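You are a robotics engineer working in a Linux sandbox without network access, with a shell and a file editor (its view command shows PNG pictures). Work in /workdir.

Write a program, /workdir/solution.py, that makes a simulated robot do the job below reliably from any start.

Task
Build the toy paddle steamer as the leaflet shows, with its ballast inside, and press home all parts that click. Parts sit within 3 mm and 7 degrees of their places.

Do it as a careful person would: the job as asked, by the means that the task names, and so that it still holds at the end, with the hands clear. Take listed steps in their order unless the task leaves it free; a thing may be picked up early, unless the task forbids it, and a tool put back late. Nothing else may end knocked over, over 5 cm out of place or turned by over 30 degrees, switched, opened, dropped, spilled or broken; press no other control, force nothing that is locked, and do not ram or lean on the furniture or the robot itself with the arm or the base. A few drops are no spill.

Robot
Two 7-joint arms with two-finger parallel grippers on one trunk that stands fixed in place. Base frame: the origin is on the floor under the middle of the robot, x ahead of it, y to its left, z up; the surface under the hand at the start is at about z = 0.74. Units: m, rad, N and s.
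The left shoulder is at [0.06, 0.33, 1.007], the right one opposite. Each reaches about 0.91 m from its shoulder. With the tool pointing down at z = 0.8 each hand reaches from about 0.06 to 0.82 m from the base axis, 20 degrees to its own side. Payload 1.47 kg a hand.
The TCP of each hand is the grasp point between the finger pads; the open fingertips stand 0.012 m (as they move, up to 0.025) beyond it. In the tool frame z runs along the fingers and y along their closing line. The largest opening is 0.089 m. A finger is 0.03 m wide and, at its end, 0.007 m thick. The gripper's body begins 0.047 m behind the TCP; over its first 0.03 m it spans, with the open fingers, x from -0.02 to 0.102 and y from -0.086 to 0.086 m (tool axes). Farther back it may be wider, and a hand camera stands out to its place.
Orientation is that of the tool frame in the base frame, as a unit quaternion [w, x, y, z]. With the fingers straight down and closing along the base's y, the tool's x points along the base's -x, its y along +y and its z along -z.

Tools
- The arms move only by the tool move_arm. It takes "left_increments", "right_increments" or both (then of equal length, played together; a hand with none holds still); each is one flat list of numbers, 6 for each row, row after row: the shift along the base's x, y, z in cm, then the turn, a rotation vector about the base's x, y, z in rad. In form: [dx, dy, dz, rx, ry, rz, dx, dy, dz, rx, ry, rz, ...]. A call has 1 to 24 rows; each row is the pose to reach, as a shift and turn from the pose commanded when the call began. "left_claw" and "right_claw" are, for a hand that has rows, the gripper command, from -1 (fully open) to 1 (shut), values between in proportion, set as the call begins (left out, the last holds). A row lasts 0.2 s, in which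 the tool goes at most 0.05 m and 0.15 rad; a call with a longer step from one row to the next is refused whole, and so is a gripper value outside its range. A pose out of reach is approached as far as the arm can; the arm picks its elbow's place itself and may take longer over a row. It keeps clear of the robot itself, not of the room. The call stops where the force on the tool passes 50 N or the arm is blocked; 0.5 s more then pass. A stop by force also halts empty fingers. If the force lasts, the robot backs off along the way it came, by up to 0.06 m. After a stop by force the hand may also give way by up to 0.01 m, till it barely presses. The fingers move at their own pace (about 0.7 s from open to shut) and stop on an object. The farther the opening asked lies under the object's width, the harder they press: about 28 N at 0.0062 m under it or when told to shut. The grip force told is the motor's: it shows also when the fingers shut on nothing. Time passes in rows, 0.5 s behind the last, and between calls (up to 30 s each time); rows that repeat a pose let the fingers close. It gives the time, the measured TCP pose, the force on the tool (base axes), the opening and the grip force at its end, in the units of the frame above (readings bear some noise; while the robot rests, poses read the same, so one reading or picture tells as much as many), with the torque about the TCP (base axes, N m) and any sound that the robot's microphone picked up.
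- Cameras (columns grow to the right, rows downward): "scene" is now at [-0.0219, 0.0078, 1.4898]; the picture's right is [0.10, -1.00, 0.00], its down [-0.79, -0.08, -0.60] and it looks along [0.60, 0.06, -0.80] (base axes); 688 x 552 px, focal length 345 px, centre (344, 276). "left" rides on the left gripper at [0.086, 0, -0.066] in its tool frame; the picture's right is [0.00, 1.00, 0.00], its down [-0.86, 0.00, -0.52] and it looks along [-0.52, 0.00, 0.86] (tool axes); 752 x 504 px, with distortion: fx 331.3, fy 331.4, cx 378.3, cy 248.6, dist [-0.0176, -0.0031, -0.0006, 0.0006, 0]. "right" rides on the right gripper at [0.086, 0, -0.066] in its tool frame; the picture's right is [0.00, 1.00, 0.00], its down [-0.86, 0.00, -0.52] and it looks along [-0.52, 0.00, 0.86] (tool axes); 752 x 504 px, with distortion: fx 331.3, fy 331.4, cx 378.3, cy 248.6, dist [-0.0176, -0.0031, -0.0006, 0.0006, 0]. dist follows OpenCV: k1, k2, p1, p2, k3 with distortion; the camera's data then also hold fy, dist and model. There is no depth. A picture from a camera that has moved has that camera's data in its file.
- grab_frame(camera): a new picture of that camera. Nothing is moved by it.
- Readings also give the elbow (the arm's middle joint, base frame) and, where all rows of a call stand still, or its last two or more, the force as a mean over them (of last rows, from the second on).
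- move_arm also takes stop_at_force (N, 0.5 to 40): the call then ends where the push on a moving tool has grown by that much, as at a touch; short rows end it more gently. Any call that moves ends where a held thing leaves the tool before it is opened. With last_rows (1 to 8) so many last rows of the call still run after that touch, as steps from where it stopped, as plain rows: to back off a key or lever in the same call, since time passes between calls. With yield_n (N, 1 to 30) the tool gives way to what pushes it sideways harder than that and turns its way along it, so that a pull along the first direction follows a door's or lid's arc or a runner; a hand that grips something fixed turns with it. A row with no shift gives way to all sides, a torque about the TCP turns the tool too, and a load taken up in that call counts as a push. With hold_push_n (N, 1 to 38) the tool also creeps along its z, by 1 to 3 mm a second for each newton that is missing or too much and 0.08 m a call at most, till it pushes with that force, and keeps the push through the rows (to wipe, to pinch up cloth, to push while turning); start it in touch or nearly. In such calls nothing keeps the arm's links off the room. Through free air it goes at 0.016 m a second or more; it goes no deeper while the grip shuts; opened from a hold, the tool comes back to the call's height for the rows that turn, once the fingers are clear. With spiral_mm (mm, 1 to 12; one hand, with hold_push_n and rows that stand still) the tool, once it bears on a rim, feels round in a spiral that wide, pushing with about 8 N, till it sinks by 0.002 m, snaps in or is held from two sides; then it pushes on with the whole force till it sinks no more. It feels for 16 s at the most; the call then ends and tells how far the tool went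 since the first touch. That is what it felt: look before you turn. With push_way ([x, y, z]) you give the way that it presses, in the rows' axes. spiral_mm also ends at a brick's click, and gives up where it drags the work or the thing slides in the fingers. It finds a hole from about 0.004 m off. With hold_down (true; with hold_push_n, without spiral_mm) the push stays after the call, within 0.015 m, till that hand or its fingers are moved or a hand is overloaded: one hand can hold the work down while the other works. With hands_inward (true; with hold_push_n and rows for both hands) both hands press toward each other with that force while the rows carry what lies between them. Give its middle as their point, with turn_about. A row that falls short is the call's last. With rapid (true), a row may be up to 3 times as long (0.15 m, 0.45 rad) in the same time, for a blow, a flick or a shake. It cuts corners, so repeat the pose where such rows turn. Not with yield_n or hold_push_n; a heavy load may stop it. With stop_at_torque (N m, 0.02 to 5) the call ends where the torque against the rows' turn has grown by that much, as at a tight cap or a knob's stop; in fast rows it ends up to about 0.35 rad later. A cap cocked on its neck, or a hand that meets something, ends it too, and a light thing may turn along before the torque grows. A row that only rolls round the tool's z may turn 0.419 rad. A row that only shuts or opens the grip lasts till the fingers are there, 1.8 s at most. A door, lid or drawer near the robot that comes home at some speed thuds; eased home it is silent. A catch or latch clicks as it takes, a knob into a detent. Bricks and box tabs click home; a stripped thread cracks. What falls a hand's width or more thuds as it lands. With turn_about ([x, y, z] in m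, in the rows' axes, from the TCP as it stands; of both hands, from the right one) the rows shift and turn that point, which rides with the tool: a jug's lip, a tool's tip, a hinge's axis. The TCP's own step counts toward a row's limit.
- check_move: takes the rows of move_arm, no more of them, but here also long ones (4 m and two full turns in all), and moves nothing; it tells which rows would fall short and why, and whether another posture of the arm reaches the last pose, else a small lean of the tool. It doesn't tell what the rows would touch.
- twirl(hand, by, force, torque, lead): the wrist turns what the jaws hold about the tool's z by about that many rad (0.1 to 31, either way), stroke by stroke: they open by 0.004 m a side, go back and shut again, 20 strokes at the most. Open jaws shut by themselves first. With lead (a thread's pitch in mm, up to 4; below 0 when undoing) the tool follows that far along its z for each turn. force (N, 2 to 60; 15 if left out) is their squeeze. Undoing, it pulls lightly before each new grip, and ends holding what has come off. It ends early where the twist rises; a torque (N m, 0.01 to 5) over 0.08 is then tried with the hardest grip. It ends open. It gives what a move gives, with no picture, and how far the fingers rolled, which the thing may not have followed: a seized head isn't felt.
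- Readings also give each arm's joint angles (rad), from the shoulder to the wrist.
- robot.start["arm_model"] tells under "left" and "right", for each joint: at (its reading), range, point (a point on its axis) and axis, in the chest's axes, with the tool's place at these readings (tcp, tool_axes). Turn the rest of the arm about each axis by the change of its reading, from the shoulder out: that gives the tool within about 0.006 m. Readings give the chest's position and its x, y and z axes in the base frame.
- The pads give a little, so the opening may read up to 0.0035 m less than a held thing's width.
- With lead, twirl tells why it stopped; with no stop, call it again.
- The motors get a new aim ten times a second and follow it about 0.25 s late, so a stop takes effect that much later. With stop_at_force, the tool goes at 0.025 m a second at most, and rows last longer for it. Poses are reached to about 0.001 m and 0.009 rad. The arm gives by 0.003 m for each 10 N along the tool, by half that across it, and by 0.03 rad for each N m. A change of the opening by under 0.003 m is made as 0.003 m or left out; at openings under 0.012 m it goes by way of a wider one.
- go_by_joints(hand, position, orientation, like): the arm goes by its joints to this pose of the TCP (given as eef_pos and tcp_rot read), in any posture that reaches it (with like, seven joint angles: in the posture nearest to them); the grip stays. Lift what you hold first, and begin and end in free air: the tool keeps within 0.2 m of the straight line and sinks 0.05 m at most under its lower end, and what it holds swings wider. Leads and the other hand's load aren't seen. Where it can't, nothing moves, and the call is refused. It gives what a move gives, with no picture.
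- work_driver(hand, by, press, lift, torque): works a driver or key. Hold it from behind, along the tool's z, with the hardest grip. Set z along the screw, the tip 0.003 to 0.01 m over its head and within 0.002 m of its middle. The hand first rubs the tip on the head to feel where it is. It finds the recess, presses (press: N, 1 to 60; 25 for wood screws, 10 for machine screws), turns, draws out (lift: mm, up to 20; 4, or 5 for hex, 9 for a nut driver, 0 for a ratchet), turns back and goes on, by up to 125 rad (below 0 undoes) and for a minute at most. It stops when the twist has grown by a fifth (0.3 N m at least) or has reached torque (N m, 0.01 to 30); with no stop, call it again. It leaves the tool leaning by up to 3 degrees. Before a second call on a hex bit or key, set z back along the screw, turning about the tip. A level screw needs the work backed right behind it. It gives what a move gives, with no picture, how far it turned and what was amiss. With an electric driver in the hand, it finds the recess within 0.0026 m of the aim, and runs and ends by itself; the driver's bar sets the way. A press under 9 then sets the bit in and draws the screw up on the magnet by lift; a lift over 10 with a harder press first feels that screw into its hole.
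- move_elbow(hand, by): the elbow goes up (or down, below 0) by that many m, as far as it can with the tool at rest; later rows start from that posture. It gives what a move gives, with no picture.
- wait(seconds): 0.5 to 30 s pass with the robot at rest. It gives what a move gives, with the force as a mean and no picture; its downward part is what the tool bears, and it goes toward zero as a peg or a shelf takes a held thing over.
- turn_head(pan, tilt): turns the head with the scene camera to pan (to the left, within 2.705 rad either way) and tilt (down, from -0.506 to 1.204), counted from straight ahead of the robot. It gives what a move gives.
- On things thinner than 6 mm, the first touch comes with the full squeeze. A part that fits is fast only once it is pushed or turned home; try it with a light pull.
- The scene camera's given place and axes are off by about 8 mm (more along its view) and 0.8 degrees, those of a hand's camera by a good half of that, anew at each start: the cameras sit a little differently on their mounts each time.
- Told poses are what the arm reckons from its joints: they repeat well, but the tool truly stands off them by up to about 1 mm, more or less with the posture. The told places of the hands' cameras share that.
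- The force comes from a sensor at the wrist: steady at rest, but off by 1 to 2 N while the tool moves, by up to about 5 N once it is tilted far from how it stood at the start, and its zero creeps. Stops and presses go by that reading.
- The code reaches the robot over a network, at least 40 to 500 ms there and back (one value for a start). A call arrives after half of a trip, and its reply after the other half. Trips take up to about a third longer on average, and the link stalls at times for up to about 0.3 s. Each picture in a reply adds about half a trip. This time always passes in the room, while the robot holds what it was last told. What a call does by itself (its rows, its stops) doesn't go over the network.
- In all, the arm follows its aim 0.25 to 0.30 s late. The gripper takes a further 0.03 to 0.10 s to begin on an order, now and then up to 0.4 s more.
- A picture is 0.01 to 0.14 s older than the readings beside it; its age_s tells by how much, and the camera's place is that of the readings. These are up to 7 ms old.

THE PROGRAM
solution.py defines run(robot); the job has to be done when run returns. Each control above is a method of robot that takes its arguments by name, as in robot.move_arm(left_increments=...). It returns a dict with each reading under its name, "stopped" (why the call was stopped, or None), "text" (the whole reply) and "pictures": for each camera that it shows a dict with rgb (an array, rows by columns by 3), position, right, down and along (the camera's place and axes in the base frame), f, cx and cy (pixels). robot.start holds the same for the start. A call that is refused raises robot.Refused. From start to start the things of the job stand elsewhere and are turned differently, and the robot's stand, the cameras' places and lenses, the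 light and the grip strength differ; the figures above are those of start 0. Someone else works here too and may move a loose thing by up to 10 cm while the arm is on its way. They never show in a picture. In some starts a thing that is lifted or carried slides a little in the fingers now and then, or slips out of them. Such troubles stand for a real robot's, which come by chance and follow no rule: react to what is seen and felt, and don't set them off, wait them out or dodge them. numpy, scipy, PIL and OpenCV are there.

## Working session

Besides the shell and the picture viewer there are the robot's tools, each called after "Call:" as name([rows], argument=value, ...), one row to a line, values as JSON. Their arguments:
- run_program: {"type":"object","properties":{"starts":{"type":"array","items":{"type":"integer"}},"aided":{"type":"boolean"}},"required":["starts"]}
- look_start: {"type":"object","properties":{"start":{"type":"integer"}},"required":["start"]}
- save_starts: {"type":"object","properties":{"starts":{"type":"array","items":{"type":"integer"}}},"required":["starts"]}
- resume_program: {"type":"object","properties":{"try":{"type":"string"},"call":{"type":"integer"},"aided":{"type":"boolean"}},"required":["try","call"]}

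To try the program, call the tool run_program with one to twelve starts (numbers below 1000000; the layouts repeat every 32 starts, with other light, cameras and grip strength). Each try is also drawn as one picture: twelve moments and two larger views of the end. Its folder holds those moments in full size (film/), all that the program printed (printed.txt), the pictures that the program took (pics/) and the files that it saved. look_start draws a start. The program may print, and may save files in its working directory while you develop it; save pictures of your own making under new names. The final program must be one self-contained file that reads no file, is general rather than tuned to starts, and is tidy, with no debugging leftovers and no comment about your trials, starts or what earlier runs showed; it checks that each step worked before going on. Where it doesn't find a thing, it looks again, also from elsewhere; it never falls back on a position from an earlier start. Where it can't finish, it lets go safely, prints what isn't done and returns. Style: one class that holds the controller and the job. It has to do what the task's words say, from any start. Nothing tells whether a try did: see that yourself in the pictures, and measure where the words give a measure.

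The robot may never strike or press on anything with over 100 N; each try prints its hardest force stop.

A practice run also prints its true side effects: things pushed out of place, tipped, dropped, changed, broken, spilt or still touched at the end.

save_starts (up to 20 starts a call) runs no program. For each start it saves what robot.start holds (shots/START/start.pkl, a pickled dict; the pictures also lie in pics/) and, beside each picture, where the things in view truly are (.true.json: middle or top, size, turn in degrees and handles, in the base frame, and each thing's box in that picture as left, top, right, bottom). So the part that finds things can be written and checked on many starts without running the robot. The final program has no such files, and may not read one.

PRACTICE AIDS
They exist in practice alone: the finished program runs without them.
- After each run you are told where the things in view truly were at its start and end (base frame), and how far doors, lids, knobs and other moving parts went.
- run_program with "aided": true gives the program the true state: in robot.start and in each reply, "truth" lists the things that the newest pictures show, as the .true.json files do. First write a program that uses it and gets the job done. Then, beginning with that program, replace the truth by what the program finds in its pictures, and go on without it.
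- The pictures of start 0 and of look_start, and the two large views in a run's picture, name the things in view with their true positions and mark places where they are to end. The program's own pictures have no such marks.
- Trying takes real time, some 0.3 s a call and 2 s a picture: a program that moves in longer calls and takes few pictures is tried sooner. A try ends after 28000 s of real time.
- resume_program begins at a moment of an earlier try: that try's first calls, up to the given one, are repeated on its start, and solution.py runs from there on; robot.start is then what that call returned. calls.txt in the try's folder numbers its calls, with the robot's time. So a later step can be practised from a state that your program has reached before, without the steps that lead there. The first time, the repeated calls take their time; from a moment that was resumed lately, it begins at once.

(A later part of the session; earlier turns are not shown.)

```bash
cd /workdir; cat src/e_finding.py src/f_arm.py src/g_plans.py
```

```text
# ---------------------------------------------------------------- finding things

WOOD = np.array([190, 135, 72])
# Ranges of hue (degrees), saturation and value, once the picture is balanced on the table's wood.
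TINTS = {
    "wood": ((24, 39), (0.42, 0.8), (0.4, 1.1)),
    "red": ((-12, 14), (0.48, 1), (0.25, 2)),
    "orange": ((12, 33), (0.75, 1), (0.45, 2)),
    "brown": ((13, 27), (0.52, 1), (0.17, 0.6)),
    "yellow": ((38, 60), (0.72, 1), (0.35, 2)),
    "cream": ((39, 64), (0.24, 0.6), (0.68, 2)),
    "green": ((62, 135), (0.4, 1), (0.06, 2)),
    "teal": ((140, 190), (0.33, 1), (0.25, 2)),
    "blue": ((195, 235), (0.2, 1), (0.25, 2)),
    "pale": ((-60, 300), (0, 0.38), (0.35, 2)),
    "black": ((-60, 300), (0, 1), (0, 0.24)),
}
CELL = 2.0
CORNER = np.array([260.0, -700.0])
GRID = np.mgrid[0:370, 0:700].transpose(1, 2, 0) * CELL + CORNER


def height_map(things):
    """The height of the highest thing over each square millimetre of the table."""
    heights = np.full((2 * GRID.shape[0], 2 * GRID.shape[1]), TABLE, np.float32)
    solids = [apply(thing.pose, corners) for thing in things for corners in thing.shape.solids]
    for corners in sorted(solids, key=lambda corners: corners[:, 2].max()):
        outline = cv2.convexHull((16 * (corners[:, :2] - CORNER)[:, ::-1]).astype(np.int32))
        cv2.fillConvexPoly(heights, outline, corners[:, 2].max(), shift=4)
    return heights


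def disc(radius):
    return cv2.getStructuringElement(cv2.MORPH_ELLIPSE, (2 * radius + 1,) * 2)


def room_left(table, things):
    """For each cell of the grid, how far it is from these things and from the table's edges."""
    free = table & (height_map(things)[::2, ::2] <= TABLE)
    return CELL * cv2.distanceTransform(np.pad(free, 1).astype(np.uint8), cv2.DIST_L2, 5)[1:-1, 1:-1]


def hsv(image):
    colours = cv2.cvtColor((image / 255).astype(np.float32), cv2.COLOR_RGB2HSV)
    colours[..., 0] = (colours[..., 0] + 60) % 360 - 60
    return colours


def tinted(view, tint):
    """The pixels of this colour, as ones."""
    def within(colours, ranges):
        return cv2.inRange(colours, *np.array(ranges, float).T) > 0

    if not hasattr(view, "colours"):
        wood = view.image[within(hsv(view.image), TINTS["wood"])]
        view.colours = hsv(view.image * (WOOD / np.median(wood, 0) if len(wood) > 5000 else 1))
    return within(view.colours, TINTS[tint]).astype(np.float32)


def silhouette(view, things):
    mask = np.zeros(view.image.shape[:2], np.uint8)
    for thing in things:
        for corners in thing.shape.solids:
            corners = apply(thing.pose, corners)
            if apply(inv(view.pose), corners)[:, 2].min() > 5:
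                cv2.fillConvexPoly(mask, cv2.convexHull((16 * project(view, corners)).astype(np.int32)), 1, shift=4)
    return mask


def colour_map(views, tint, levels, known=()):
    """For each cell of the grid, the share of the views that show the colour at these heights over it."""
    votes, voters = np.zeros((2, *GRID.shape[:2]), np.float32)
    for view in views:
        free = 1.0 - (cv2.dilate(silhouette(view, view.screens), disc(10))
                      | cv2.dilate(silhouette(view, known), disc(3))).astype(np.float32)
        free[[0, -1]], free[:, [0, -1]] = 0, 0
        for level in levels:
            points = np.insert(GRID[2::5, 2::5], 2, level, axis=2)
            pixels = project(view, points.reshape(-1, 3)).reshape(*points.shape[:2], 2)
            pixels, depth = (cv2.resize(coarse, votes.shape[::-1])
                             for coarse in (pixels, (points - view.pose[:3, 3]) @ view.pose[:3, 2]))
            weight = pick_from(free, pixels) * (depth > 40) * (300 / np.maximum(depth, 150)) ** 2
            votes += weight * pick_from(tinted(view, tint), pixels)
            voters += weight
    return votes / (voters + 0.05)


def patches(shares, length, width, count):
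    """The middles of the patches of about this size that stand out best."""
    inner = max(3, int(np.sqrt(length * width) / CELL) | 1)
    contrast = cv2.blur(shares, (inner, inner)) - cv2.blur(shares, (3 * inner, 3 * inner))
    for _ in range(count):
        if contrast.max() > 0.04:
            peak = place = GRID.reshape(-1, 2)[contrast.argmax()]
            for _ in range(4):
                near = norm(GRID - place, axis=2) < 0.62 * max(length, width)
                place = np.average(GRID[near], 0, shares[near] + 1e-6)
            contrast[near | (norm(GRID - peak, axis=2) < inner * CELL)] = 0
            yield place


def edge_field(view, tint, blur):
    """How crisply, and which way, edges run near this colour: as the cosine and sine of twice their angle."""
    gx, gy = (cv2.Sobel(view.image, -1, *order, scale=1 / 8) for order in ((1, 0), (0, 1)))
    xx, yy, xy = (gx * gx).sum(2), (gy * gy).sum(2), (gx * gy).sum(2)
    ridge = np.maximum(np.sqrt(xx + yy) - cv2.GaussianBlur(np.sqrt(xx + yy), (0, 0), 2), 0)
    strength = np.minimum(5 * cv2.blur(tinted(view, tint), (9, 9)), 1) * ridge / (ridge + 2)
    return cv2.GaussianBlur(np.dstack([xx - yy, 2 * xy]) * (strength / (xx + yy + 1))[..., None], (0, 0), blur)


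def rough_poses(kind, rest, place, views, known):
    """The likeliest few poses of a part that rests near this place."""
    def shifted_pixels(view, points):
        return project(view, (points + shifts[:, None]).reshape(-1, 3)).reshape(len(shifts), -1, 2)

    tint, spacing = KINDS[kind].tint, max(0.06 * SHAPES[kind].extent, 1.3)
    shifts = np.mgrid[-8:9, -8:9, 0:1].reshape(3, -1).T * spacing
    step = PI / 36 if SHAPES[kind].extent > 80 else PI / 18
    yaws = np.arange(0, 2 * PI / folds(kind, rest) - 0.01, step) if folds(kind, rest) < ROUND else [0]
    poses = [shift(*place) @ spin(EZ, yaw) @ rest for yaw in yaws]
    skin = part_points(kind)[::len(part_points(kind)) // 60 + 1]
    edges, colours = np.zeros((2, len(poses), len(shifts)))
    for view in views:
        field = edge_field(view, tint, 0.8 * spacing * view.focal[0] / norm(view.pose[:3, 3] - poses[0][:3, 3]))
        mask = tinted(view, tint)
        for i, pose in enumerate(poses):
            points, normals, _ = visible_edges(view, new_thing(kind, pose), known)
            if len(points) > 4:
                stride = len(points) // 100 + 1
                u, v = edge_pixels(view, points[::stride], normals[::stride])[1].T
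                found = pick_from(field, shifted_pixels(view, points[::stride]))
                edges[i] += stride * (found * np.c_[u * u - v * v, 2 * u * v]).sum((1, 2))
                colours[i] += pick_from(mask, shifted_pixels(view, apply(pose, skin))).mean(1)
    scores = edges * (0.2 + colours)
    best = scores.max(1)
    peaks = [i for i in np.argsort(-best) if best[i] >= max(best[i - 1], best[(i + 1) % len(best)])]
    return [shift(*shifts[scores[i].argmax()]) @ poses[i] for i in peaks[:4] if best[i] > 0.5 * best.max()]


def nearest_views(views, point, count):
    """The views that show the point best."""
    def poorness(view):
        local = apply(inv(view.pose), point)
        return norm(local) * (1 + (local[0] ** 2 + local[1] ** 2) / local[2] ** 2)

    return sorted((view for view in views if in_sight(view, point[None], ())[0]), key=poorness)[:count]


def colour_share(thing, views, known=()):
    """How much of the thing's silhouette has its colour."""
    masks = [silhouette(view, [thing]) > silhouette(view, [*view.screens, *known]) for view in views]
    return (sum(tinted(view, KINDS[thing.kind].tint)[mask].sum() for view, mask in zip(views, masks))
            / max(sum(mask.sum() for mask in masks), 30))


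def on_table(thing, slack=10.0, rise=0.03):
    """Sets the thing down on the table, and frees it to slide and turn there."""
    thing.pose = settled(thing.kind, thing.pose)
    return freedom([thing], frame(middle_of(thing)), (slack, slack, rise, 0.001, 0.001, 0.3))


def hole_evidence(barrel, views):
    """How much more the pictures show the dark hole at the barrel's foot than at its top."""
    darkness = []
    for z, up in ((0, -1), (22, 1)):
        centre, total, weights = apply(barrel.pose, z * EZ), 0.0, 0.05
        for view in views:
            way = view.pose[:3, 3] - centre
            facing = up * barrel.pose[:3, 2] @ unit(way)
            if facing > 0.3 and in_sight(view, centre[None], ())[0]:
                inner, outer = (pick_from(view.image, project(view, apply(barrel.pose, circle(12) * size + z * EZ))[None])
                                for size in (1.5, 6))
                weight = (300 * facing / norm(way)) ** 2
                total, weights = total + weight * (0.72 - inner.mean() / outer.mean()), weights + weight
        darkness.append(total / weights)
    return darkness[0] - darkness[1]


def locate(kind, rest, place, views, known):
    """The ways that a part fits near this place, each with a score of how well it does."""
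    found = []
    views = nearest_views(views, np.r_[place, TABLE + 10], 3)
    for pose in rough_poses(kind, rest, place, views[:2], known) if views else []:
        thing = new_thing(kind, pose)
        wide = max(0.1 * thing.shape.extent, 4)
        matches = fit(views, [on_table(thing, rise=0.3 * wide)], known, (wide, wide, (wide + 4) / 2, 4, 3, 2, 1.5))
        thing.score = agreement(matches, 0.25 * len(thing.shape.core))
        thing.score *= min(1, 0.3 + 2 * colour_share(thing, views, known))
        thing.pose = settled(kind, thing.pose)
        found.append(thing)
    return distinct(found)


def sightings(kind, rest, views, table, known, count):
    """The places on the table that have the colour of this kind of part."""
    span = np.ptp(apply(rest, SHAPES[kind].corners), axis=0)
    shares = colour_map(views, KINDS[kind].tint, TABLE + span[2] * np.array([0.35, 0.6, 0.85]), known)
    return patches(shares * (room_left(table, known) > 8), *span[:2], count)


def find(kind, views, table, known, count, least=0.5):
    """Up to count parts of this kind on the table, other than the known ones."""
    found = []
    for rest in KINDS[kind].rests:
        for place in sightings(kind, resting(kind, rest), views, table, known, 10):
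            found = distinct(found + locate(kind, resting(kind, rest), place, views, known))
            if sum(thing.score > 0.72 for thing in found) >= count:
                return found[:count]
    return [thing for thing in found[:count] if thing.score > least]


def distinct(things):
    """The best scoring things, one for each place."""
    chosen = []
    for thing in sorted(things, key=lambda thing: -thing.score):
        if all(norm(middle_of(thing) - middle_of(other)) > 16 for other in chosen):
            chosen.append(thing)
    return chosen


def find_table(views):
    """The cells of the grid that lie on the table, and the leaflet, at whose foot the wood ends."""
    wood = colour_map(views, "wood", [TABLE])
    _, labels, sizes, _ = cv2.connectedComponentsWithStats(cv2.erode((wood > 0.6).astype(np.uint8), disc(2)))
    outline = cv2.convexHull(np.argwhere(labels == 1 + sizes[1:, 4].argmax())[:, ::-1].astype(np.int32))
    table = cv2.fillConvexPoly(np.zeros(wood.shape, np.uint8), outline, 1) > 0
    local = np.mgrid[-170:171:2, -560:561:2].transpose(1, 2, 0)
    best, pose = -np.inf, None
    for yaw in rad(np.arange(-24, 25, 1.5)):
        turned = shift(800, 0, TABLE) @ spin(EZ, yaw)
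        cells = (local @ turned[:2, :2].T + turned[:2, 3] - CORNER) / CELL
        strips = cv2.blur(pick_from(wood, cells[..., ::-1]), (210, 6))
        drop = strips[:-6] - strips[6:]
        i, j = np.unravel_index(drop.argmax(), drop.shape)
        if drop[i, j] > best:
            best, pose = drop[i, j], turned @ shift(*local[i + 3, j])
    return table, new_thing("leaflet", pose)


# ---------------------------------------------------------------- the arms

SIDES = {"left": 1, "right": -1}
UPPER_ARM, FOREARM, LONGEST_SPAN = 297.7, 351.2, 642.0


def shoulder(hand):
    return np.array([60, 330 * SIDES[hand], 1007.0])


def angle_about(axis, start, end):
    return np.arctan2((axis * np.cross(start, end)).sum(-1), (start * end).sum(-1))


def corner_angle(side, other, opposite):
    return np.arccos(np.clip((side ** 2 + other ** 2 - opposite ** 2) / (2 * side * other), -1, 1))


def posture(hand, pose):
    """How the arm reaches the pose, or each of many, with its elbow straight above the line from shoulder to wrist."""
    along = pose[..., :3, 2]
    flange = forearm = pose[..., :3, 3] - 247 * along - shoulder(hand)
    for _ in range(5):
        crank = unit(forearm - along * (forearm * along).sum(-1, keepdims=True))
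        wrist = flange - 76 * crank
        span, outward_way = norm(wrist, axis=-1), unit(wrist * (1, 1, 0))
        rise = np.arcsin(wrist[..., 2] / span)
        slope = rise - corner_angle(FOREARM, span, UPPER_ARM) - 0.2225
        forearm = outward_way * np.cos(slope)[..., None] + EZ * np.sin(slope)[..., None]
    lean, mirror = PI / 2 - rise - corner_angle(UPPER_ARM, span, FOREARM) - 0.1773, -SIDES[hand]
    joints = [mirror * heading(wrist), lean, 0 * lean, PI / 2 - slope - lean,
              mirror * angle_about(forearm, np.cross(EZ, outward_way), np.cross(crank, along)),
              np.arccos((forearm * along).sum(-1)), mirror * angle_about(along, crank, pose[..., :3, 0])]
    return Record(joints=np.array(joints), span=span, wrist=wrist + shoulder(hand), forearm=forearm)


def strain(arm):
    """How awkward a posture is; infinite where it is out of reach or too near a joint's limit."""
    roll, bend, twist = abs(arm.joints[4:])
    cost = np.maximum(0, arm.span - 600) / 40 + 3 * np.maximum(0, 0.45 - bend)
    cost += 0.1 * twist + 1.5 * np.maximum(0, twist - 1.4) ** 2
    return np.where((arm.span > 190) & (arm.span < LONGEST_SPAN) & (twist < 2.5) & (roll < 2.4) & (bend > 0.2), cost, np.inf)


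def tool_pose(place, bearing, lean=0.0, roll=0.0):
    """Fingers down and camera toward the bearing; then leaned that way, and rolled about the fingers."""
    return shift(*place) @ spin(EZ, bearing) @ spin(EY, -lean) @ spin(EZ, roll) @ spin(EX, PI)


def viewing_pose(hand, point, distance, lean, roll):
    """The tool's pose for its camera to look at the point, leaning away from the shoulder."""
    pose = tool_pose((0, 0, 0), heading(point - shoulder(hand)), lean, roll)
    return shift(*(point - apply(pose, CAMERA_PLACE + distance * CAMERA_WAY))) @ pose


def route(hand, start, end):
    """Poses from start to end, turning the way round that the last joint's range allows."""
    swing = np.cross(start[:3, 2], end[:3, 2])
    swing = unit(swing) * np.arctan2(norm(swing), start[:3, 2] @ end[:3, 2])
    twist = angle_about(end[:3, 2], nudged(start, np.r_[0, 0, 0, swing])[:3, 0], end[:3, 0])
    wanted = SIDES[hand] * (posture(hand, start).joints[6] - posture(hand, end).joints[6])
    twist = wanted + wrap(twist - wanted)
    step = np.r_[end[:3, 3] - start[:3, 3], swing]
    count = int(max(norm(step[:3]) / 20, np.hypot(norm(swing), twist) / 0.065)) + 1
    return [nudged(start, step * share) @ spin(EZ, twist * share) for share in np.arange(count + 1) / count]


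# ---------------------------------------------------------------- keeping clear of things

@cache
def finger_points(opening, deeper=0.0):
    points, sparse = surface(finger_pieces(opening), 4), surface(finger_pieces(opening), 8)
    return np.r_[points[points[:, 2] > 8], sparse[sparse[:, 2] <= 8]] + deeper * EZ


BODY_POINTS = surface(body_pieces(), 20)
BALL = 62 * unit(np.random.default_rng(0).normal(size=(100, 3)))
LEEWAY = 40


def terrain(things, table=None):
    """The things' heights, each widened a little, some more and generously. Beside the table may be a wall."""
    heights = height_map(things)
    if table is not None:
        sides = GRID[table][:, 1]
        y = np.arange(heights.shape[1]) + CORNER[1]
        heights[:, (y < sides.min() - LEEWAY) | (y > sides.max() + LEEWAY)] = 2 * TABLE
    return Record(fine=cv2.dilate(heights, disc(1)), middling=cv2.dilate(heights, disc(5)),
                  coarse=cv2.dilate(heights, disc(9)))


def under(heights, points, cell=1):
    """The map's values under the points, which come in rows."""
    return pick_from(heights, (points[..., 1::-1] - CORNER[::-1].astype(np.float32)) / cell, cv2.INTER_NEAREST)


def headroom(heights, points):
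    return (points[..., 2] - under(heights, points)).min(1) if len(points) else np.zeros(0)


def placed(poses, points):
    """A row of the points for each of the poses."""
    points = np.c_[points, np.ones(len(points))].astype(np.float32)
    return (np.reshape(poses, (-1, 4, 4))[:, :3].astype(np.float32) @ points.T).transpose(0, 2, 1)


def links(hand, poses):
    """Points round the wrist and the forearm, for each of the poses."""
    arm = posture(hand, poses)
    return np.concatenate([(arm.wrist - back * arm.forearm)[:, None] + BALL for back in (0, 80, 160)], 1)


def crowding(poses, width, gap, ground):
    """The cost of coming straight down to each pose with the fingers a gap wider than width on each side."""
    opening = round(width + 2 * gap)
    fingers = placed(poses, finger_points(opening, round(tip_depth(width) - tip_depth(opening), 1)))
    room = headroom(ground.coarse, placed(poses, BODY_POINTS))
    cost = 0.6 * (headroom(ground.middling, fingers) < 0.4) + np.maximum(0, 20 - room) / 20
    return np.where((headroom(ground.fine, fingers) > 0.4) & (room > 4), cost, np.inf)


def awkwardness(hand, poses, width, gap, ground):
    """The cost of taking or leaving a part at each of these poses of the tool."""
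    cost = strain(posture(hand, poses)) + 0.6 * (1 + poses[:, 2, 2])
    cost[posture(hand, shift(z=60) @ poses).span > LONGEST_SPAN + 3] = np.inf
    within = np.flatnonzero(cost < np.inf)
    for some in np.array_split(within, len(within) // 100 + 1):
        cost[some] += crowding(poses[some], width, gap, ground)
        cost[some[headroom(ground.coarse, links(hand, poses[some])) < 4]] = np.inf
    return cost


# ---------------------------------------------------------------- grips and plans

TIP_CLEARANCE, TAKING_GAP, LEAVING_GAP = 1.2, 7.0, 2.5
STOP_COST = 1.5


def best_tips(face, tool, span, limits):
    """Where the fingertips, span apart outside, cover the face best and keep over the limits; and how well."""
    across, closing, along = tool[:3, :3].T
    aside, depth = np.mgrid[-20:20.1:1, -6:16.1:0.25].reshape(2, -1, 1)
    tips = face.mean(0) + aside * across + depth * along
    inside = np.minimum(15.5 - abs(face @ across - (tips @ across)[:, None]), (tips @ along)[:, None] - face @ along)
    hold = np.clip(inside / 4 - 0.2, 0, 1).mean(1) + 0.02 * np.minimum(inside, 8).mean(1) - 0.003 * abs(aside[:, 0])
    for up, level in limits:
        hold[tips @ up - 15.5 * abs(across @ up) - span / 2 * abs(closing @ up) < level + TIP_CLEARANCE] = 0
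    return tips[hold.argmax()], hold.max()


@cache
def alone(kind, rest):
    """A part by itself, resting or as if seated, and its terrain."""
    pose = shift(600, 0, TABLE + 200) if rest == SEATED else shift(600) @ resting(kind, rest)
    return pose, terrain([new_thing(kind, pose)])


@cache
def grips(kind, start, end):
    """The ways to hold a part from one rest to another or to its seat, each with the tool's pose in the part's frame."""
    ways, ups = [], [tipped(rest)[2, :3] for rest in (start, end) if rest != SEATED]
    rolls = (0, 10, -10, 16, -16) if start == end == LYING and KINDS[kind].folds == ROUND else (0,)
    for pair, roll, angle in product(KINDS[kind].pairs, rolls, range(-180, 180, 10)):
        limits = [(up, (SHAPES[kind].corners @ up).min()) for up in ups]
        if end == SEATED or start == end == UPRIGHT:
            limits.append((EZ, pair.floor + pair.sunk * (end == SEATED)))
        tool = spin(EZ, rad(roll)) @ spin(pair.axis, rad(angle)) @ frame(rotation=np.c_[np.cross(EZ, pair.axis), pair.axis, -EZ])
        if any(tool[:3, 2] @ up > -0.1 or abs(up @ pair.axis) > 0.2 for up, _ in limits):
            continue
        gap, leaving_gap = (5, 5) if roll else (min(TAKING_GAP, (FULL_OPENING - pair.width) / 2), LEAVING_GAP)
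        tips, hold = best_tips(pair.points, tool, pair.width + 2 * gap + 14, limits)
        cost = pair.penalty + 4 * (1.15 - hold) + 20 * max(0, 0.25 - hold)
        for turn in (0, PI) if hold > 0.12 else ():
            grip = shift(*(tips - tool[:3, 2] * tip_depth(pair.width))) @ tool @ spin(EZ, turn)
            if all(crowding(pose @ grip, pair.width, room, ground)[0] < np.inf
                   for (pose, ground), room in ((alone(kind, start), gap), (alone(kind, end), leaving_gap))):
                ways.append(Record(tool=grip, width=pair.width, gap=gap, leaving_gap=leaving_gap, cost=cost))
    return ways


def station(rest, poses, cost=0.0):
    """Poses that a part may be brought to, with what it costs to go on from each."""
    return Record(rest=rest, poses=np.array(poses), cost=np.zeros(len(poses)) + cost)


def carries(kind, source, targets, ground):
    """Each way to take a part on to one of the targets, with its whole cost from each of the source's poses."""
    for target in targets:
        poses, onward = target.poses[target.cost < np.inf], target.cost[target.cost < np.inf]
        for grip in grips(kind, source.rest, target.rest) if len(poses) else ():
            for hand in SIDES:
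                taking = grip.cost + awkwardness(hand, source.poses @ grip.tool, grip.width, grip.gap, ground)
                if taking.min() < np.inf:
                    leaving = onward + awkwardness(hand, poses @ grip.tool, grip.width, grip.leaving_gap, ground)
                    yield Record(hand=hand, grip=grip, goal=poses[leaving.argmin()], rest=target.rest,
                                 costs=taking + leaving.min())


def easiest_carry(part, targets, ground):
    source = station(rest_of(part), likenesses(part.kind, part.pose))
    way = min(carries(part.kind, source, targets, ground), key=lambda way: way.costs.min(), default=None)
    if way is None or way.costs.min() == np.inf:
        return None
    way.part, way.cost = part, way.costs.min()
    way.likeness = inv(part.pose) @ source.poses[way.costs.argmin()]
    return way


def turned_at(spots, kind, rest):
    """The part's poses at these spots, ROUND turns at each."""
    turns = np.array([spin(EZ, 2 * PI * k / ROUND) @ resting(kind, rest) for k in range(ROUND)])
    return np.array([shift(*spot) @ turns for spot in spots]).reshape(-1, 4, 4)


def free_places(kind, rest, room):
    """Some spots where the part can be set down, and for each turn there a cost for the want of room."""
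    spots = np.mgrid[380:740:45, -440:441:45, 0:1].reshape(3, -1).T
    clearance = np.array([under(room, placed(turned_at([spot], kind, rest), part_points(kind)), CELL).min(1) for spot in spots])
    chosen = []
    for i in np.argsort(norm(spots - (520, 0, 0), axis=1) / 20 - np.minimum(clearance.max(1), 45)):
        if len(chosen) < 12 and all(norm(spots[i] - spots[j]) > 60 for j in chosen):
            chosen.append(i)
    clearance = clearance[chosen].ravel()
    return spots[chosen], np.where(clearance > 10, np.maximum(0, 40 - clearance) / 40, np.inf)


def remoteness(hull_poses):
    """How far the boat's farther end is from the nearer shoulder."""
    ends = placed(hull_poses, np.array([(-140, 0, 0), (76, 0, 0)]))
    return np.min([norm((ends - shoulder(hand))[..., :2], axis=2) for hand in SIDES], 0).max(1)


def berths(hull, room):
    """Free places for the boat where both its ends are in easier reach."""
    place = station(UPRIGHT, turned_at(np.mgrid[440:700:20, -160:161:20, 0:1].reshape(3, -1).T, "hull", UPRIGHT))
    clearance = under(room, placed(place.poses, part_points("hull")[::3]), CELL).min(1)
    reach = remoteness(place.poses)
    place.cost = np.maximum(0, reach - 630) / 30 + np.maximum(0, 30 - clearance) / 20
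    place.cost += norm(place.poses - hull.pose, axis=(1, 2)) / 200 + (1 - place.poses[:, :3, 0] @ hull.pose[:3, 0]) / 4
    place.cost[(clearance < 10) | (reach > remoteness(hull.pose) - 30)] = np.inf
    return place


def stops(kind, rest, room, targets, ground):
    """The stations where a part may be set down to rest this way, on its way to the targets."""
    spots, cost = free_places(kind, rest, room)
    place = station(rest, turned_at(spots, kind, rest))
    onward = np.min([cost + np.inf] + [way.costs for way in carries(kind, place, targets, ground)], 0)
    alike = onward.reshape(len(spots), folds(kind, place.poses[0]), -1)
    place.cost = STOP_COST + cost + np.broadcast_to(alike.min(1, keepdims=True), alike.shape).ravel()
    leaning = station(LEANING, turned_at(spots, kind, LEANING), place.cost + 0.5)
    return [place] + [leaning] * (rest == UPRIGHT and kind in SQUAT)


def plan_carry(part, seats, ground, room):
    """The first carry of the easiest way to a seat, which may lead by stops on the table for a new grip."""
    kind, targets = part.kind, [station(SEATED, seats)]
    rests = [rest for rest in KINDS[kind].rests if rest != OVERTURNED and not in_holder(kind, tipped(rest))]
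    least = min(grip.cost for grip in grips(kind, UPRIGHT, SEATED))
    way = easiest_carry(part, targets, ground)
    for count in range(1, 4):
        if way and way.cost < (count + 1) * (least + STOP_COST):
            break
        targets = targets[:1] + [place for rest in rests for place in stops(kind, rest, room, targets, ground)]
        way = easiest_carry(part, targets, ground)
    return way
```

```bash
cd /workdir; sed -n 1,290p src/h_job.py
```

```text
# ---------------------------------------------------------------- the job

def joint(name, kind, base, place, overlap, press=None):
    """A part's seat: where it is on its base, and how far the two overlap there. For a part that clicks, press
    gives the height at which the fingertips bear on it, their opening, and how far forward they stand."""
    return Record(name=name, kind=kind, base=base, seat=shift(*place), overlap=overlap, press=press)


# The leaflet's steps after the hull, in their order.
STEPS = [
    [joint("ballast", "ballast", "hull", (-16, 0, 3), 7)],
    [joint("paddle wheel", "wheel", "hull", (-140, 0, 29.7), 13)],
    [joint("main deck", "deck", "hull", (0, 0, 28), 7, (22, 20, -18))],
    [joint("long cabin", "cabin", "main deck", (-46.2, 0, 10), 12, (30, 37, 0))],
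    [joint("sun deck", "sun deck", "long cabin", (0, 0, 22), 8, (12, 26, 0))],
    [joint("aft funnel", "funnel", "sun deck", (-37, 0, 12), 12, (46, 0, 0)),
     joint("fore funnel", "funnel", "sun deck", (-8, 0, 12), 12, (46, 0, 0))],
    [joint("aft band", "band", "aft funnel", (0, 0, 26.1), 20, (14, 19.5, 0)),
     joint("fore band", "band", "fore funnel", (0, 0, 26.1), 20, (14, 19.5, 0))],
    [joint("wheelhouse", "wheelhouse", "sun deck", (31, 0, 12), 8, (26, 26, 0))],
    [joint("roof", "roof", "wheelhouse", (0, 0, 19), 7, (15, 0, 0))],
    [joint("life ring", "ring", "main deck", (75.8, 0, 10), 16, (8, 21, 0))],
    [joint("port barrel", "barrel", "main deck", (36, 18, 10), 9, (22, 0, 0)),
     joint("starboard barrel", "barrel", "main deck", (36, -18, 10), 9, (22, 0, 0))],
    [joint("mast", "mast", "main deck", (75.8, 0, 10.5), 15.5, (74, 0, 0))],
    [joint("mast lamp", "lamp", "mast", (0, 0, 63.5), 10.5, (18.5, 0, 0))],
]
# Views of the table for the left hand, mirrored for the right: x, y, distance, lean, roll.
SURVEY = [(420, 420, 330, 0.1, 0), (690, 440, 320, 0.55, 0), (720, 120, 320, 0.62, 0),
          (600, 40, 300, 0.25, 1.6), (450, 80, 330, 0.1, 0), (600, 40, 300, 0.3, -1.6)]
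SECOND_SURVEY = [(450, 380, 280, 0.1, 1.2), (680, 380, 280, 0.5, -1.0), (760, 150, 260, 0.7, 0.6), (480, 130, 280, 0.1, -1.2)]
CAMERA_SPREAD = (5, 5, 5, 0.007, 0.007, 0.007, 0.006, 1.5, 1.5, 0.001)
EASY_REACH = 700
PUSH_IN_GRIP, PUSH_BY_TIPS = 25, 48


def home(hand):
    place = np.array([480, 470 * SIDES[hand], 1030])
    return tool_pose(place, heading(place - shoulder(hand)))


def steps_between(start, end, length, turn=0.13):
    step = offset(end, start)
    count = int(max(norm(step[:3]) / length, norm(step[3:]) / turn)) + 1
    return [nudged(start, step * k / count) for k in range(1, count + 1)]


def rows_along(poses):
    """The path through the poses in rows that the arm takes at an even pace."""
    fine = [poses[0]] + [pose for start, end in zip(poses, poses[1:]) for pose in steps_between(start, end, 4, 0.015)]
    steps = np.array([offset(end, start) for start, end in zip(fine, fine[1:])])
    laps = np.cumsum(np.maximum(norm(steps[:, :3], axis=1) / 32, norm(steps[:, 3:], axis=1) / 0.12)).astype(int)
    return [fine[i + 1] for i in np.flatnonzero(np.diff(laps))] + [poses[-1]]


@cache
def finger_shape(opening):
    return shape(finger_pieces(opening))


def seat_poses(kind, seat):
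    """All the poses in which a part is right in its seat."""
    rolls = rad([0, 15, -15, 30, -30]) if kind == "wheel" else [0]
    return [pose @ spin(EY, roll) for pose in likenesses(kind, seat) for roll in rolls]


class Shipwright:
    """Works the robot and builds the boat. A step that goes wrong raises RuntimeError and is begun afresh."""

    def __init__(self, robot):
        self.robot = robot
        self.note(robot.start)
        self.aim = dict(self.tool)
        self.errors = {hand: np.zeros(10) for hand in SIDES}
        self.table, self.fixtures, self.loose, self.boat = None, [], [], {}
        self.held, self.focus = None, None

    # ------------------------------------------------------------ moving

    def note(self, reply):
        self.reply = reply
        self.tool = {hand: frame(1000 * np.array(reply[f"{hand}_eef_pos"]),
                                 Rotation.from_quat(np.roll(reply[f"{hand}_tcp_rot"], -1)).as_matrix())
                     for hand in SIDES}
        self.opening = {hand: 1000 * reply[f"{hand}_opening"] for hand in SIDES}
        self.force = {hand: np.array(reply[f"{hand}_force"]) for hand in SIDES}
        if "snap" in str(reply.get("heard")) or "click" in str(reply.get("heard")):
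            self.clicked = True

    def follow(self, hand, poses, opening=None, **options):
        """Sends the tool through the poses, one a row. Tells whether it got to the last."""
        if opening is not None:
            options[f"{hand}_claw"] = float(np.clip(1 - 2 * opening / FULL_OPENING, -1, 1))
        for first in range(0, len(poses), 21):
            batch = poses[first:first + 21]
            rows = np.array([offset(pose, self.aim[hand]) for pose in batch]) * (0.1, 0.1, 0.1, 1, 1, 1)
            self.note(self.robot.move_arm(**{f"{hand}_increments": rows.ravel().tolist()}, **options))
            miss = offset(self.tool[hand], batch[-1])
            cut_short = self.reply["stopped"] or "now the measured" in self.reply["text"]
            self.aim[hand] = self.tool[hand] if cut_short else nudged(batch[-1], 0.25 * miss * (norm(miss[:3]) < 1.5))
            if self.held and self.opening[self.held.hand] < self.held.grip.width - 5:
                part = self.held.part
                self.focus = apply(self.tool[hand] @ self.held.in_tool, part.shape.middle)
                self.held, self.loose = None, [other for other in self.loose if other is not part]
                raise RuntimeError(f"the {part.kind} has slipped out of the fingers")
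            if self.reply["stopped"] or cut_short and (norm(miss[:3]) > 4 or norm(miss[3:]) > 0.04):
                return False
        return True

    def slide(self, hand, target, pace=30.0, **options):
        """Goes straight to the target, pace mm a row."""
        return self.follow(hand, steps_between(self.aim[hand], target, pace), **options)

    def grip(self, hand, opening):
        self.follow(hand, [self.aim[hand]] * 2, opening)

    def things(self, *without):
        """All that is known on the table. With the hull goes what it carries."""
        afloat = any(other is self.boat.get("hull") for other in without if other)
        return [thing for thing in (*self.fixtures, *self.loose, *(() if afloat else self.boat.values()))
                if not any(thing is other for other in without)]

    def bulk(self, hand):
        """Points on the hand and on what it holds, in the tool's frame."""
        load = [apply(self.held.in_tool, part_points(self.held.part.kind))] if self.held else []
        return np.vstack([finger_points(2 * round(self.opening[hand] / 2)), BODY_POINTS, *load])

    def ground(self):
        return terrain(self.things(self.held and self.held.part))

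    def travel(self, hand, target):
        """Goes to the target, over everything that is in the way."""
        path = np.array(route(hand, self.aim[hand], target))
        points = np.concatenate([placed(path, self.bulk(hand)), links(hand, path)], 1)
        lift = np.maximum(0, 16 - headroom(self.ground().coarse, points))
        needed = path[:, 2, 3] + lift
        beside = np.clip(np.arange(len(path)) + [[-1], [1]], 0, len(path) - 1)
        needed = np.maximum(needed, (needed * (lift > 0))[beside].max(0))
        heights = np.minimum(np.maximum.accumulate(needed), np.maximum.accumulate(needed[::-1])[::-1])
        high = [shift(z=height - pose[2, 3]) @ pose for height, pose in zip(heights, path)]
        rows = rows_along([path[0], high[0]]) + rows_along(high) + rows_along([high[-1], target])
        if not self.follow(hand, rows):
            raise RuntimeError(f"the {hand} arm did not get where it was sent")

    def rest(self, hand):
        """Takes the hand out of the way and sets its elbow upright."""
        target = home(hand)
        if norm(offset(self.aim[hand], target)) > 5:
            self.travel(hand, target)
        joints = posture(hand, target).joints
        if abs(self.reply[f"{hand}_joint angles"] - joints).max() > 0.25:
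            turn = np.roll(Rotation.from_matrix(target[:3, :3]).as_quat(), 1)
            self.note(self.robot.go_by_joints(hand=hand, position=(target[:3, 3] / 1000).tolist(),
                                              orientation=turn.tolist(), like=joints.tolist()))
            self.aim[hand] = self.tool[hand]

    def rest_both(self):
        for hand in sorted(SIDES, key=lambda hand: self.tool[hand][2, 3]):
            self.rest(hand)

    # ------------------------------------------------------------ looking

    def look(self, hand):
        picture = self.robot.grab_frame(camera=hand)["pictures"][hand]
        fingers = Record(shape=finger_shape(round(self.opening[hand])), pose=self.tool[hand])
        view = new_view(picture, self.errors[hand], [fingers])
        view.hand, view.tool = hand, self.tool[hand]
        return view

    def survey(self, plan):
        views = []
        for hand, side in SIDES.items():
            self.rest_both()
            self.grip(hand, FULL_OPENING)
            for x, y, distance, lean, roll in plan:
                self.travel(hand, viewing_pose(hand, np.array([x, side * y, TABLE]), distance, lean, side * roll))
                views.append(self.look(hand))
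        return views

    def look_round(self, point, distance, hand=None):
        """Pictures of the point from two sides."""
        hand, views = hand or min(SIDES, key=lambda hand: norm(point - shoulder(hand))), []
        self.rest_both()
        self.grip(hand, FULL_OPENING)
        ground = terrain(self.things(), self.table)
        for side in (1, -1):
            choices = list(product((0, 30, 60), np.arange(0, 0.9, 0.1), (1.3, 0.7)))
            poses = np.array([viewing_pose(hand, point, distance + more, lean, side * roll) for more, lean, roll in choices])
            cost = awkwardness(hand, shift(z=-15) @ poses, FULL_OPENING, 0, ground) + np.array(choices) @ (0.03, 0.3, -1)
            if cost.min() < np.inf:
                self.travel(hand, poses[cost.argmin()])
                views.append(self.look(hand))
        return views

    def calibrate(self, views, things, reaches):
        """Fits the things and the cameras' errors to the views together."""
        cameras = {hand: freedom([view for view in views if view.hand == hand], None, CAMERA_SPREAD) for hand in SIDES}
        for hand, camera in cameras.items():
            camera.step = self.errors[hand]
        fit(views, [on_table(thing) for thing in things], things, reaches, cameras.values())
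        self.errors = {hand: camera.step for hand, camera in cameras.items()}

    def missing(self):
        counts = {kind: KINDS[kind].count - sum(thing.kind == kind for thing in self.things()) for kind in KINDS}
        return {kind: count for kind, count in counts.items() if count > 0}

    def take_stock(self):
        """Finds the table, the leaflet and all parts, and learns how the cameras sit."""
        views, hulls = [], []
        for plan in (SURVEY, SECOND_SURVEY):
            if not hulls:
                views += self.survey(plan)
                self.table, leaflet = find_table(views)
                reddest = sorted(views, key=lambda view: -tinted(view, "red").sum())[:5]
                hulls = distinct(sum((find("hull", [view], self.table, [leaflet], 1, 0.35) for view in reddest), []))
        if not hulls:
            raise RuntimeError("the hull is not to be seen")
        self.fixtures, self.boat["hull"], hulls[0].aboard = [leaflet], hulls[0], np.eye(4)
        self.calibrate(views, hulls[:1], (16, 16, 12, 9, 6, 4, 2.5))
        self.spot(views)
        self.calibrate(views, [hulls[0], *self.loose], (8, 6, 4, 4, 2.5, 1.5))
        self.spot(views)
        for hand in SIDES:
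            views += self.look_round(middle_of(hulls[0]), 160, hand)
        self.calibrate(views, [hulls[0], *self.loose], (8, 6, 4, 2.5, 2.5, 1.5, 1.5, 1.5))
        self.table, self.fixtures[0] = find_table(views)
        self.recognise(views)
        self.search(views)

    def spot(self, views):
        """Adds the missing parts that the views show."""
        for kind, count in self.missing().items():
            for part in find(kind, views, self.table, self.things(), count):
                if kind == "barrel" and hole_evidence(part, views) < 0:
                    part.pose = part.pose @ shift(z=22) @ spin(EX, PI)
                self.loose.append(part)
        for part in self.loose:
            if in_holder(part.kind, part.pose):
                self.fixtures[1:] = [new_thing("holder", shift(*part.pose[:2, 3], TABLE))]

    def borne_out(self, part, views, unseen=True):
        """Fits a part that should still be where it was last seen, and tells whether it is."""
        pose, views = part.pose, nearest_views(views, middle_of(part), 3)
        matches = fit(views, [on_table(part, 3, 0.5)], self.things(), (9, 6, 4, 2.5, 1.5, 1.5))
        part.score = agreement(matches) * min(1, 0.3 + 2 * colour_share(part, views, self.things(part)))
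        in_view = edge_count(matches) > 0.08 * len(part.shape.core)
        part.pose = settled(part.kind, part.pose) if in_view and part.score > 0.45 else pose
        return part.score > 0.45 if in_view else unseen

    def fit_boat(self, views, centre):
        """Fits the boat as a whole. Gives how well it agrees with the views, or None if they hardly show it."""
        hull = self.boat["hull"]
        level = shift(*hull.pose[:2, 3], TABLE) @ spin(EZ, heading(hull.pose[:3, 0]))
        seen = [new_thing(part.kind, level @ part.aboard) for part in self.boat.values()]
        whole = freedom([part for part in seen if part.kind != "wheel"], shift(*centre), (5, 5, 0.7, 0.003, 0.003, 0.05))
        matches = fit(views, [whole], seen + self.things(hull, self.held and self.held.part), (12, 8, 5, 3, 2, 1.5))
        if edge_count(matches) < 60:
            return None
        if agreement(matches) > 0.45:
            self.moor_at(seen[0].pose)
        return agreement(matches)

    def moor_at(self, pose):
        """Notes that the hull, with all it carries, is at this pose."""
        for part in self.boat.values():
            part.pose = pose @ part.aboard

    def recognise(self, views):
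        """Brings what is known of the table into line with the views."""
        hull = self.boat["hull"]
        score = self.fit_boat(views, middle_of(hull))
        if score is not None and score < 0.45:
            for found in find("hull", views, self.table, self.fixtures, 1, 0.25):
                self.moor_at(found.pose)
                self.fit_boat(views, middle_of(hull))
        self.loose = [part for part in self.loose if self.borne_out(part, views)]
        self.spot(views)

    def search(self, views):
        """Looks for missing parts: closely where the views show their colour, then over the whole table."""
        for plan in (SURVEY, SECOND_SURVEY, None):
            for kind in self.missing():
                rest = resting(kind, KINDS[kind].rests[0])
                for place in list(sightings(kind, rest, views, self.table, self.things(), 2)):
                    if kind in self.missing():
                        self.spot(self.look_round(np.r_[place, TABLE], 200))
            if self.missing() and plan:
                views = self.survey(plan)
```

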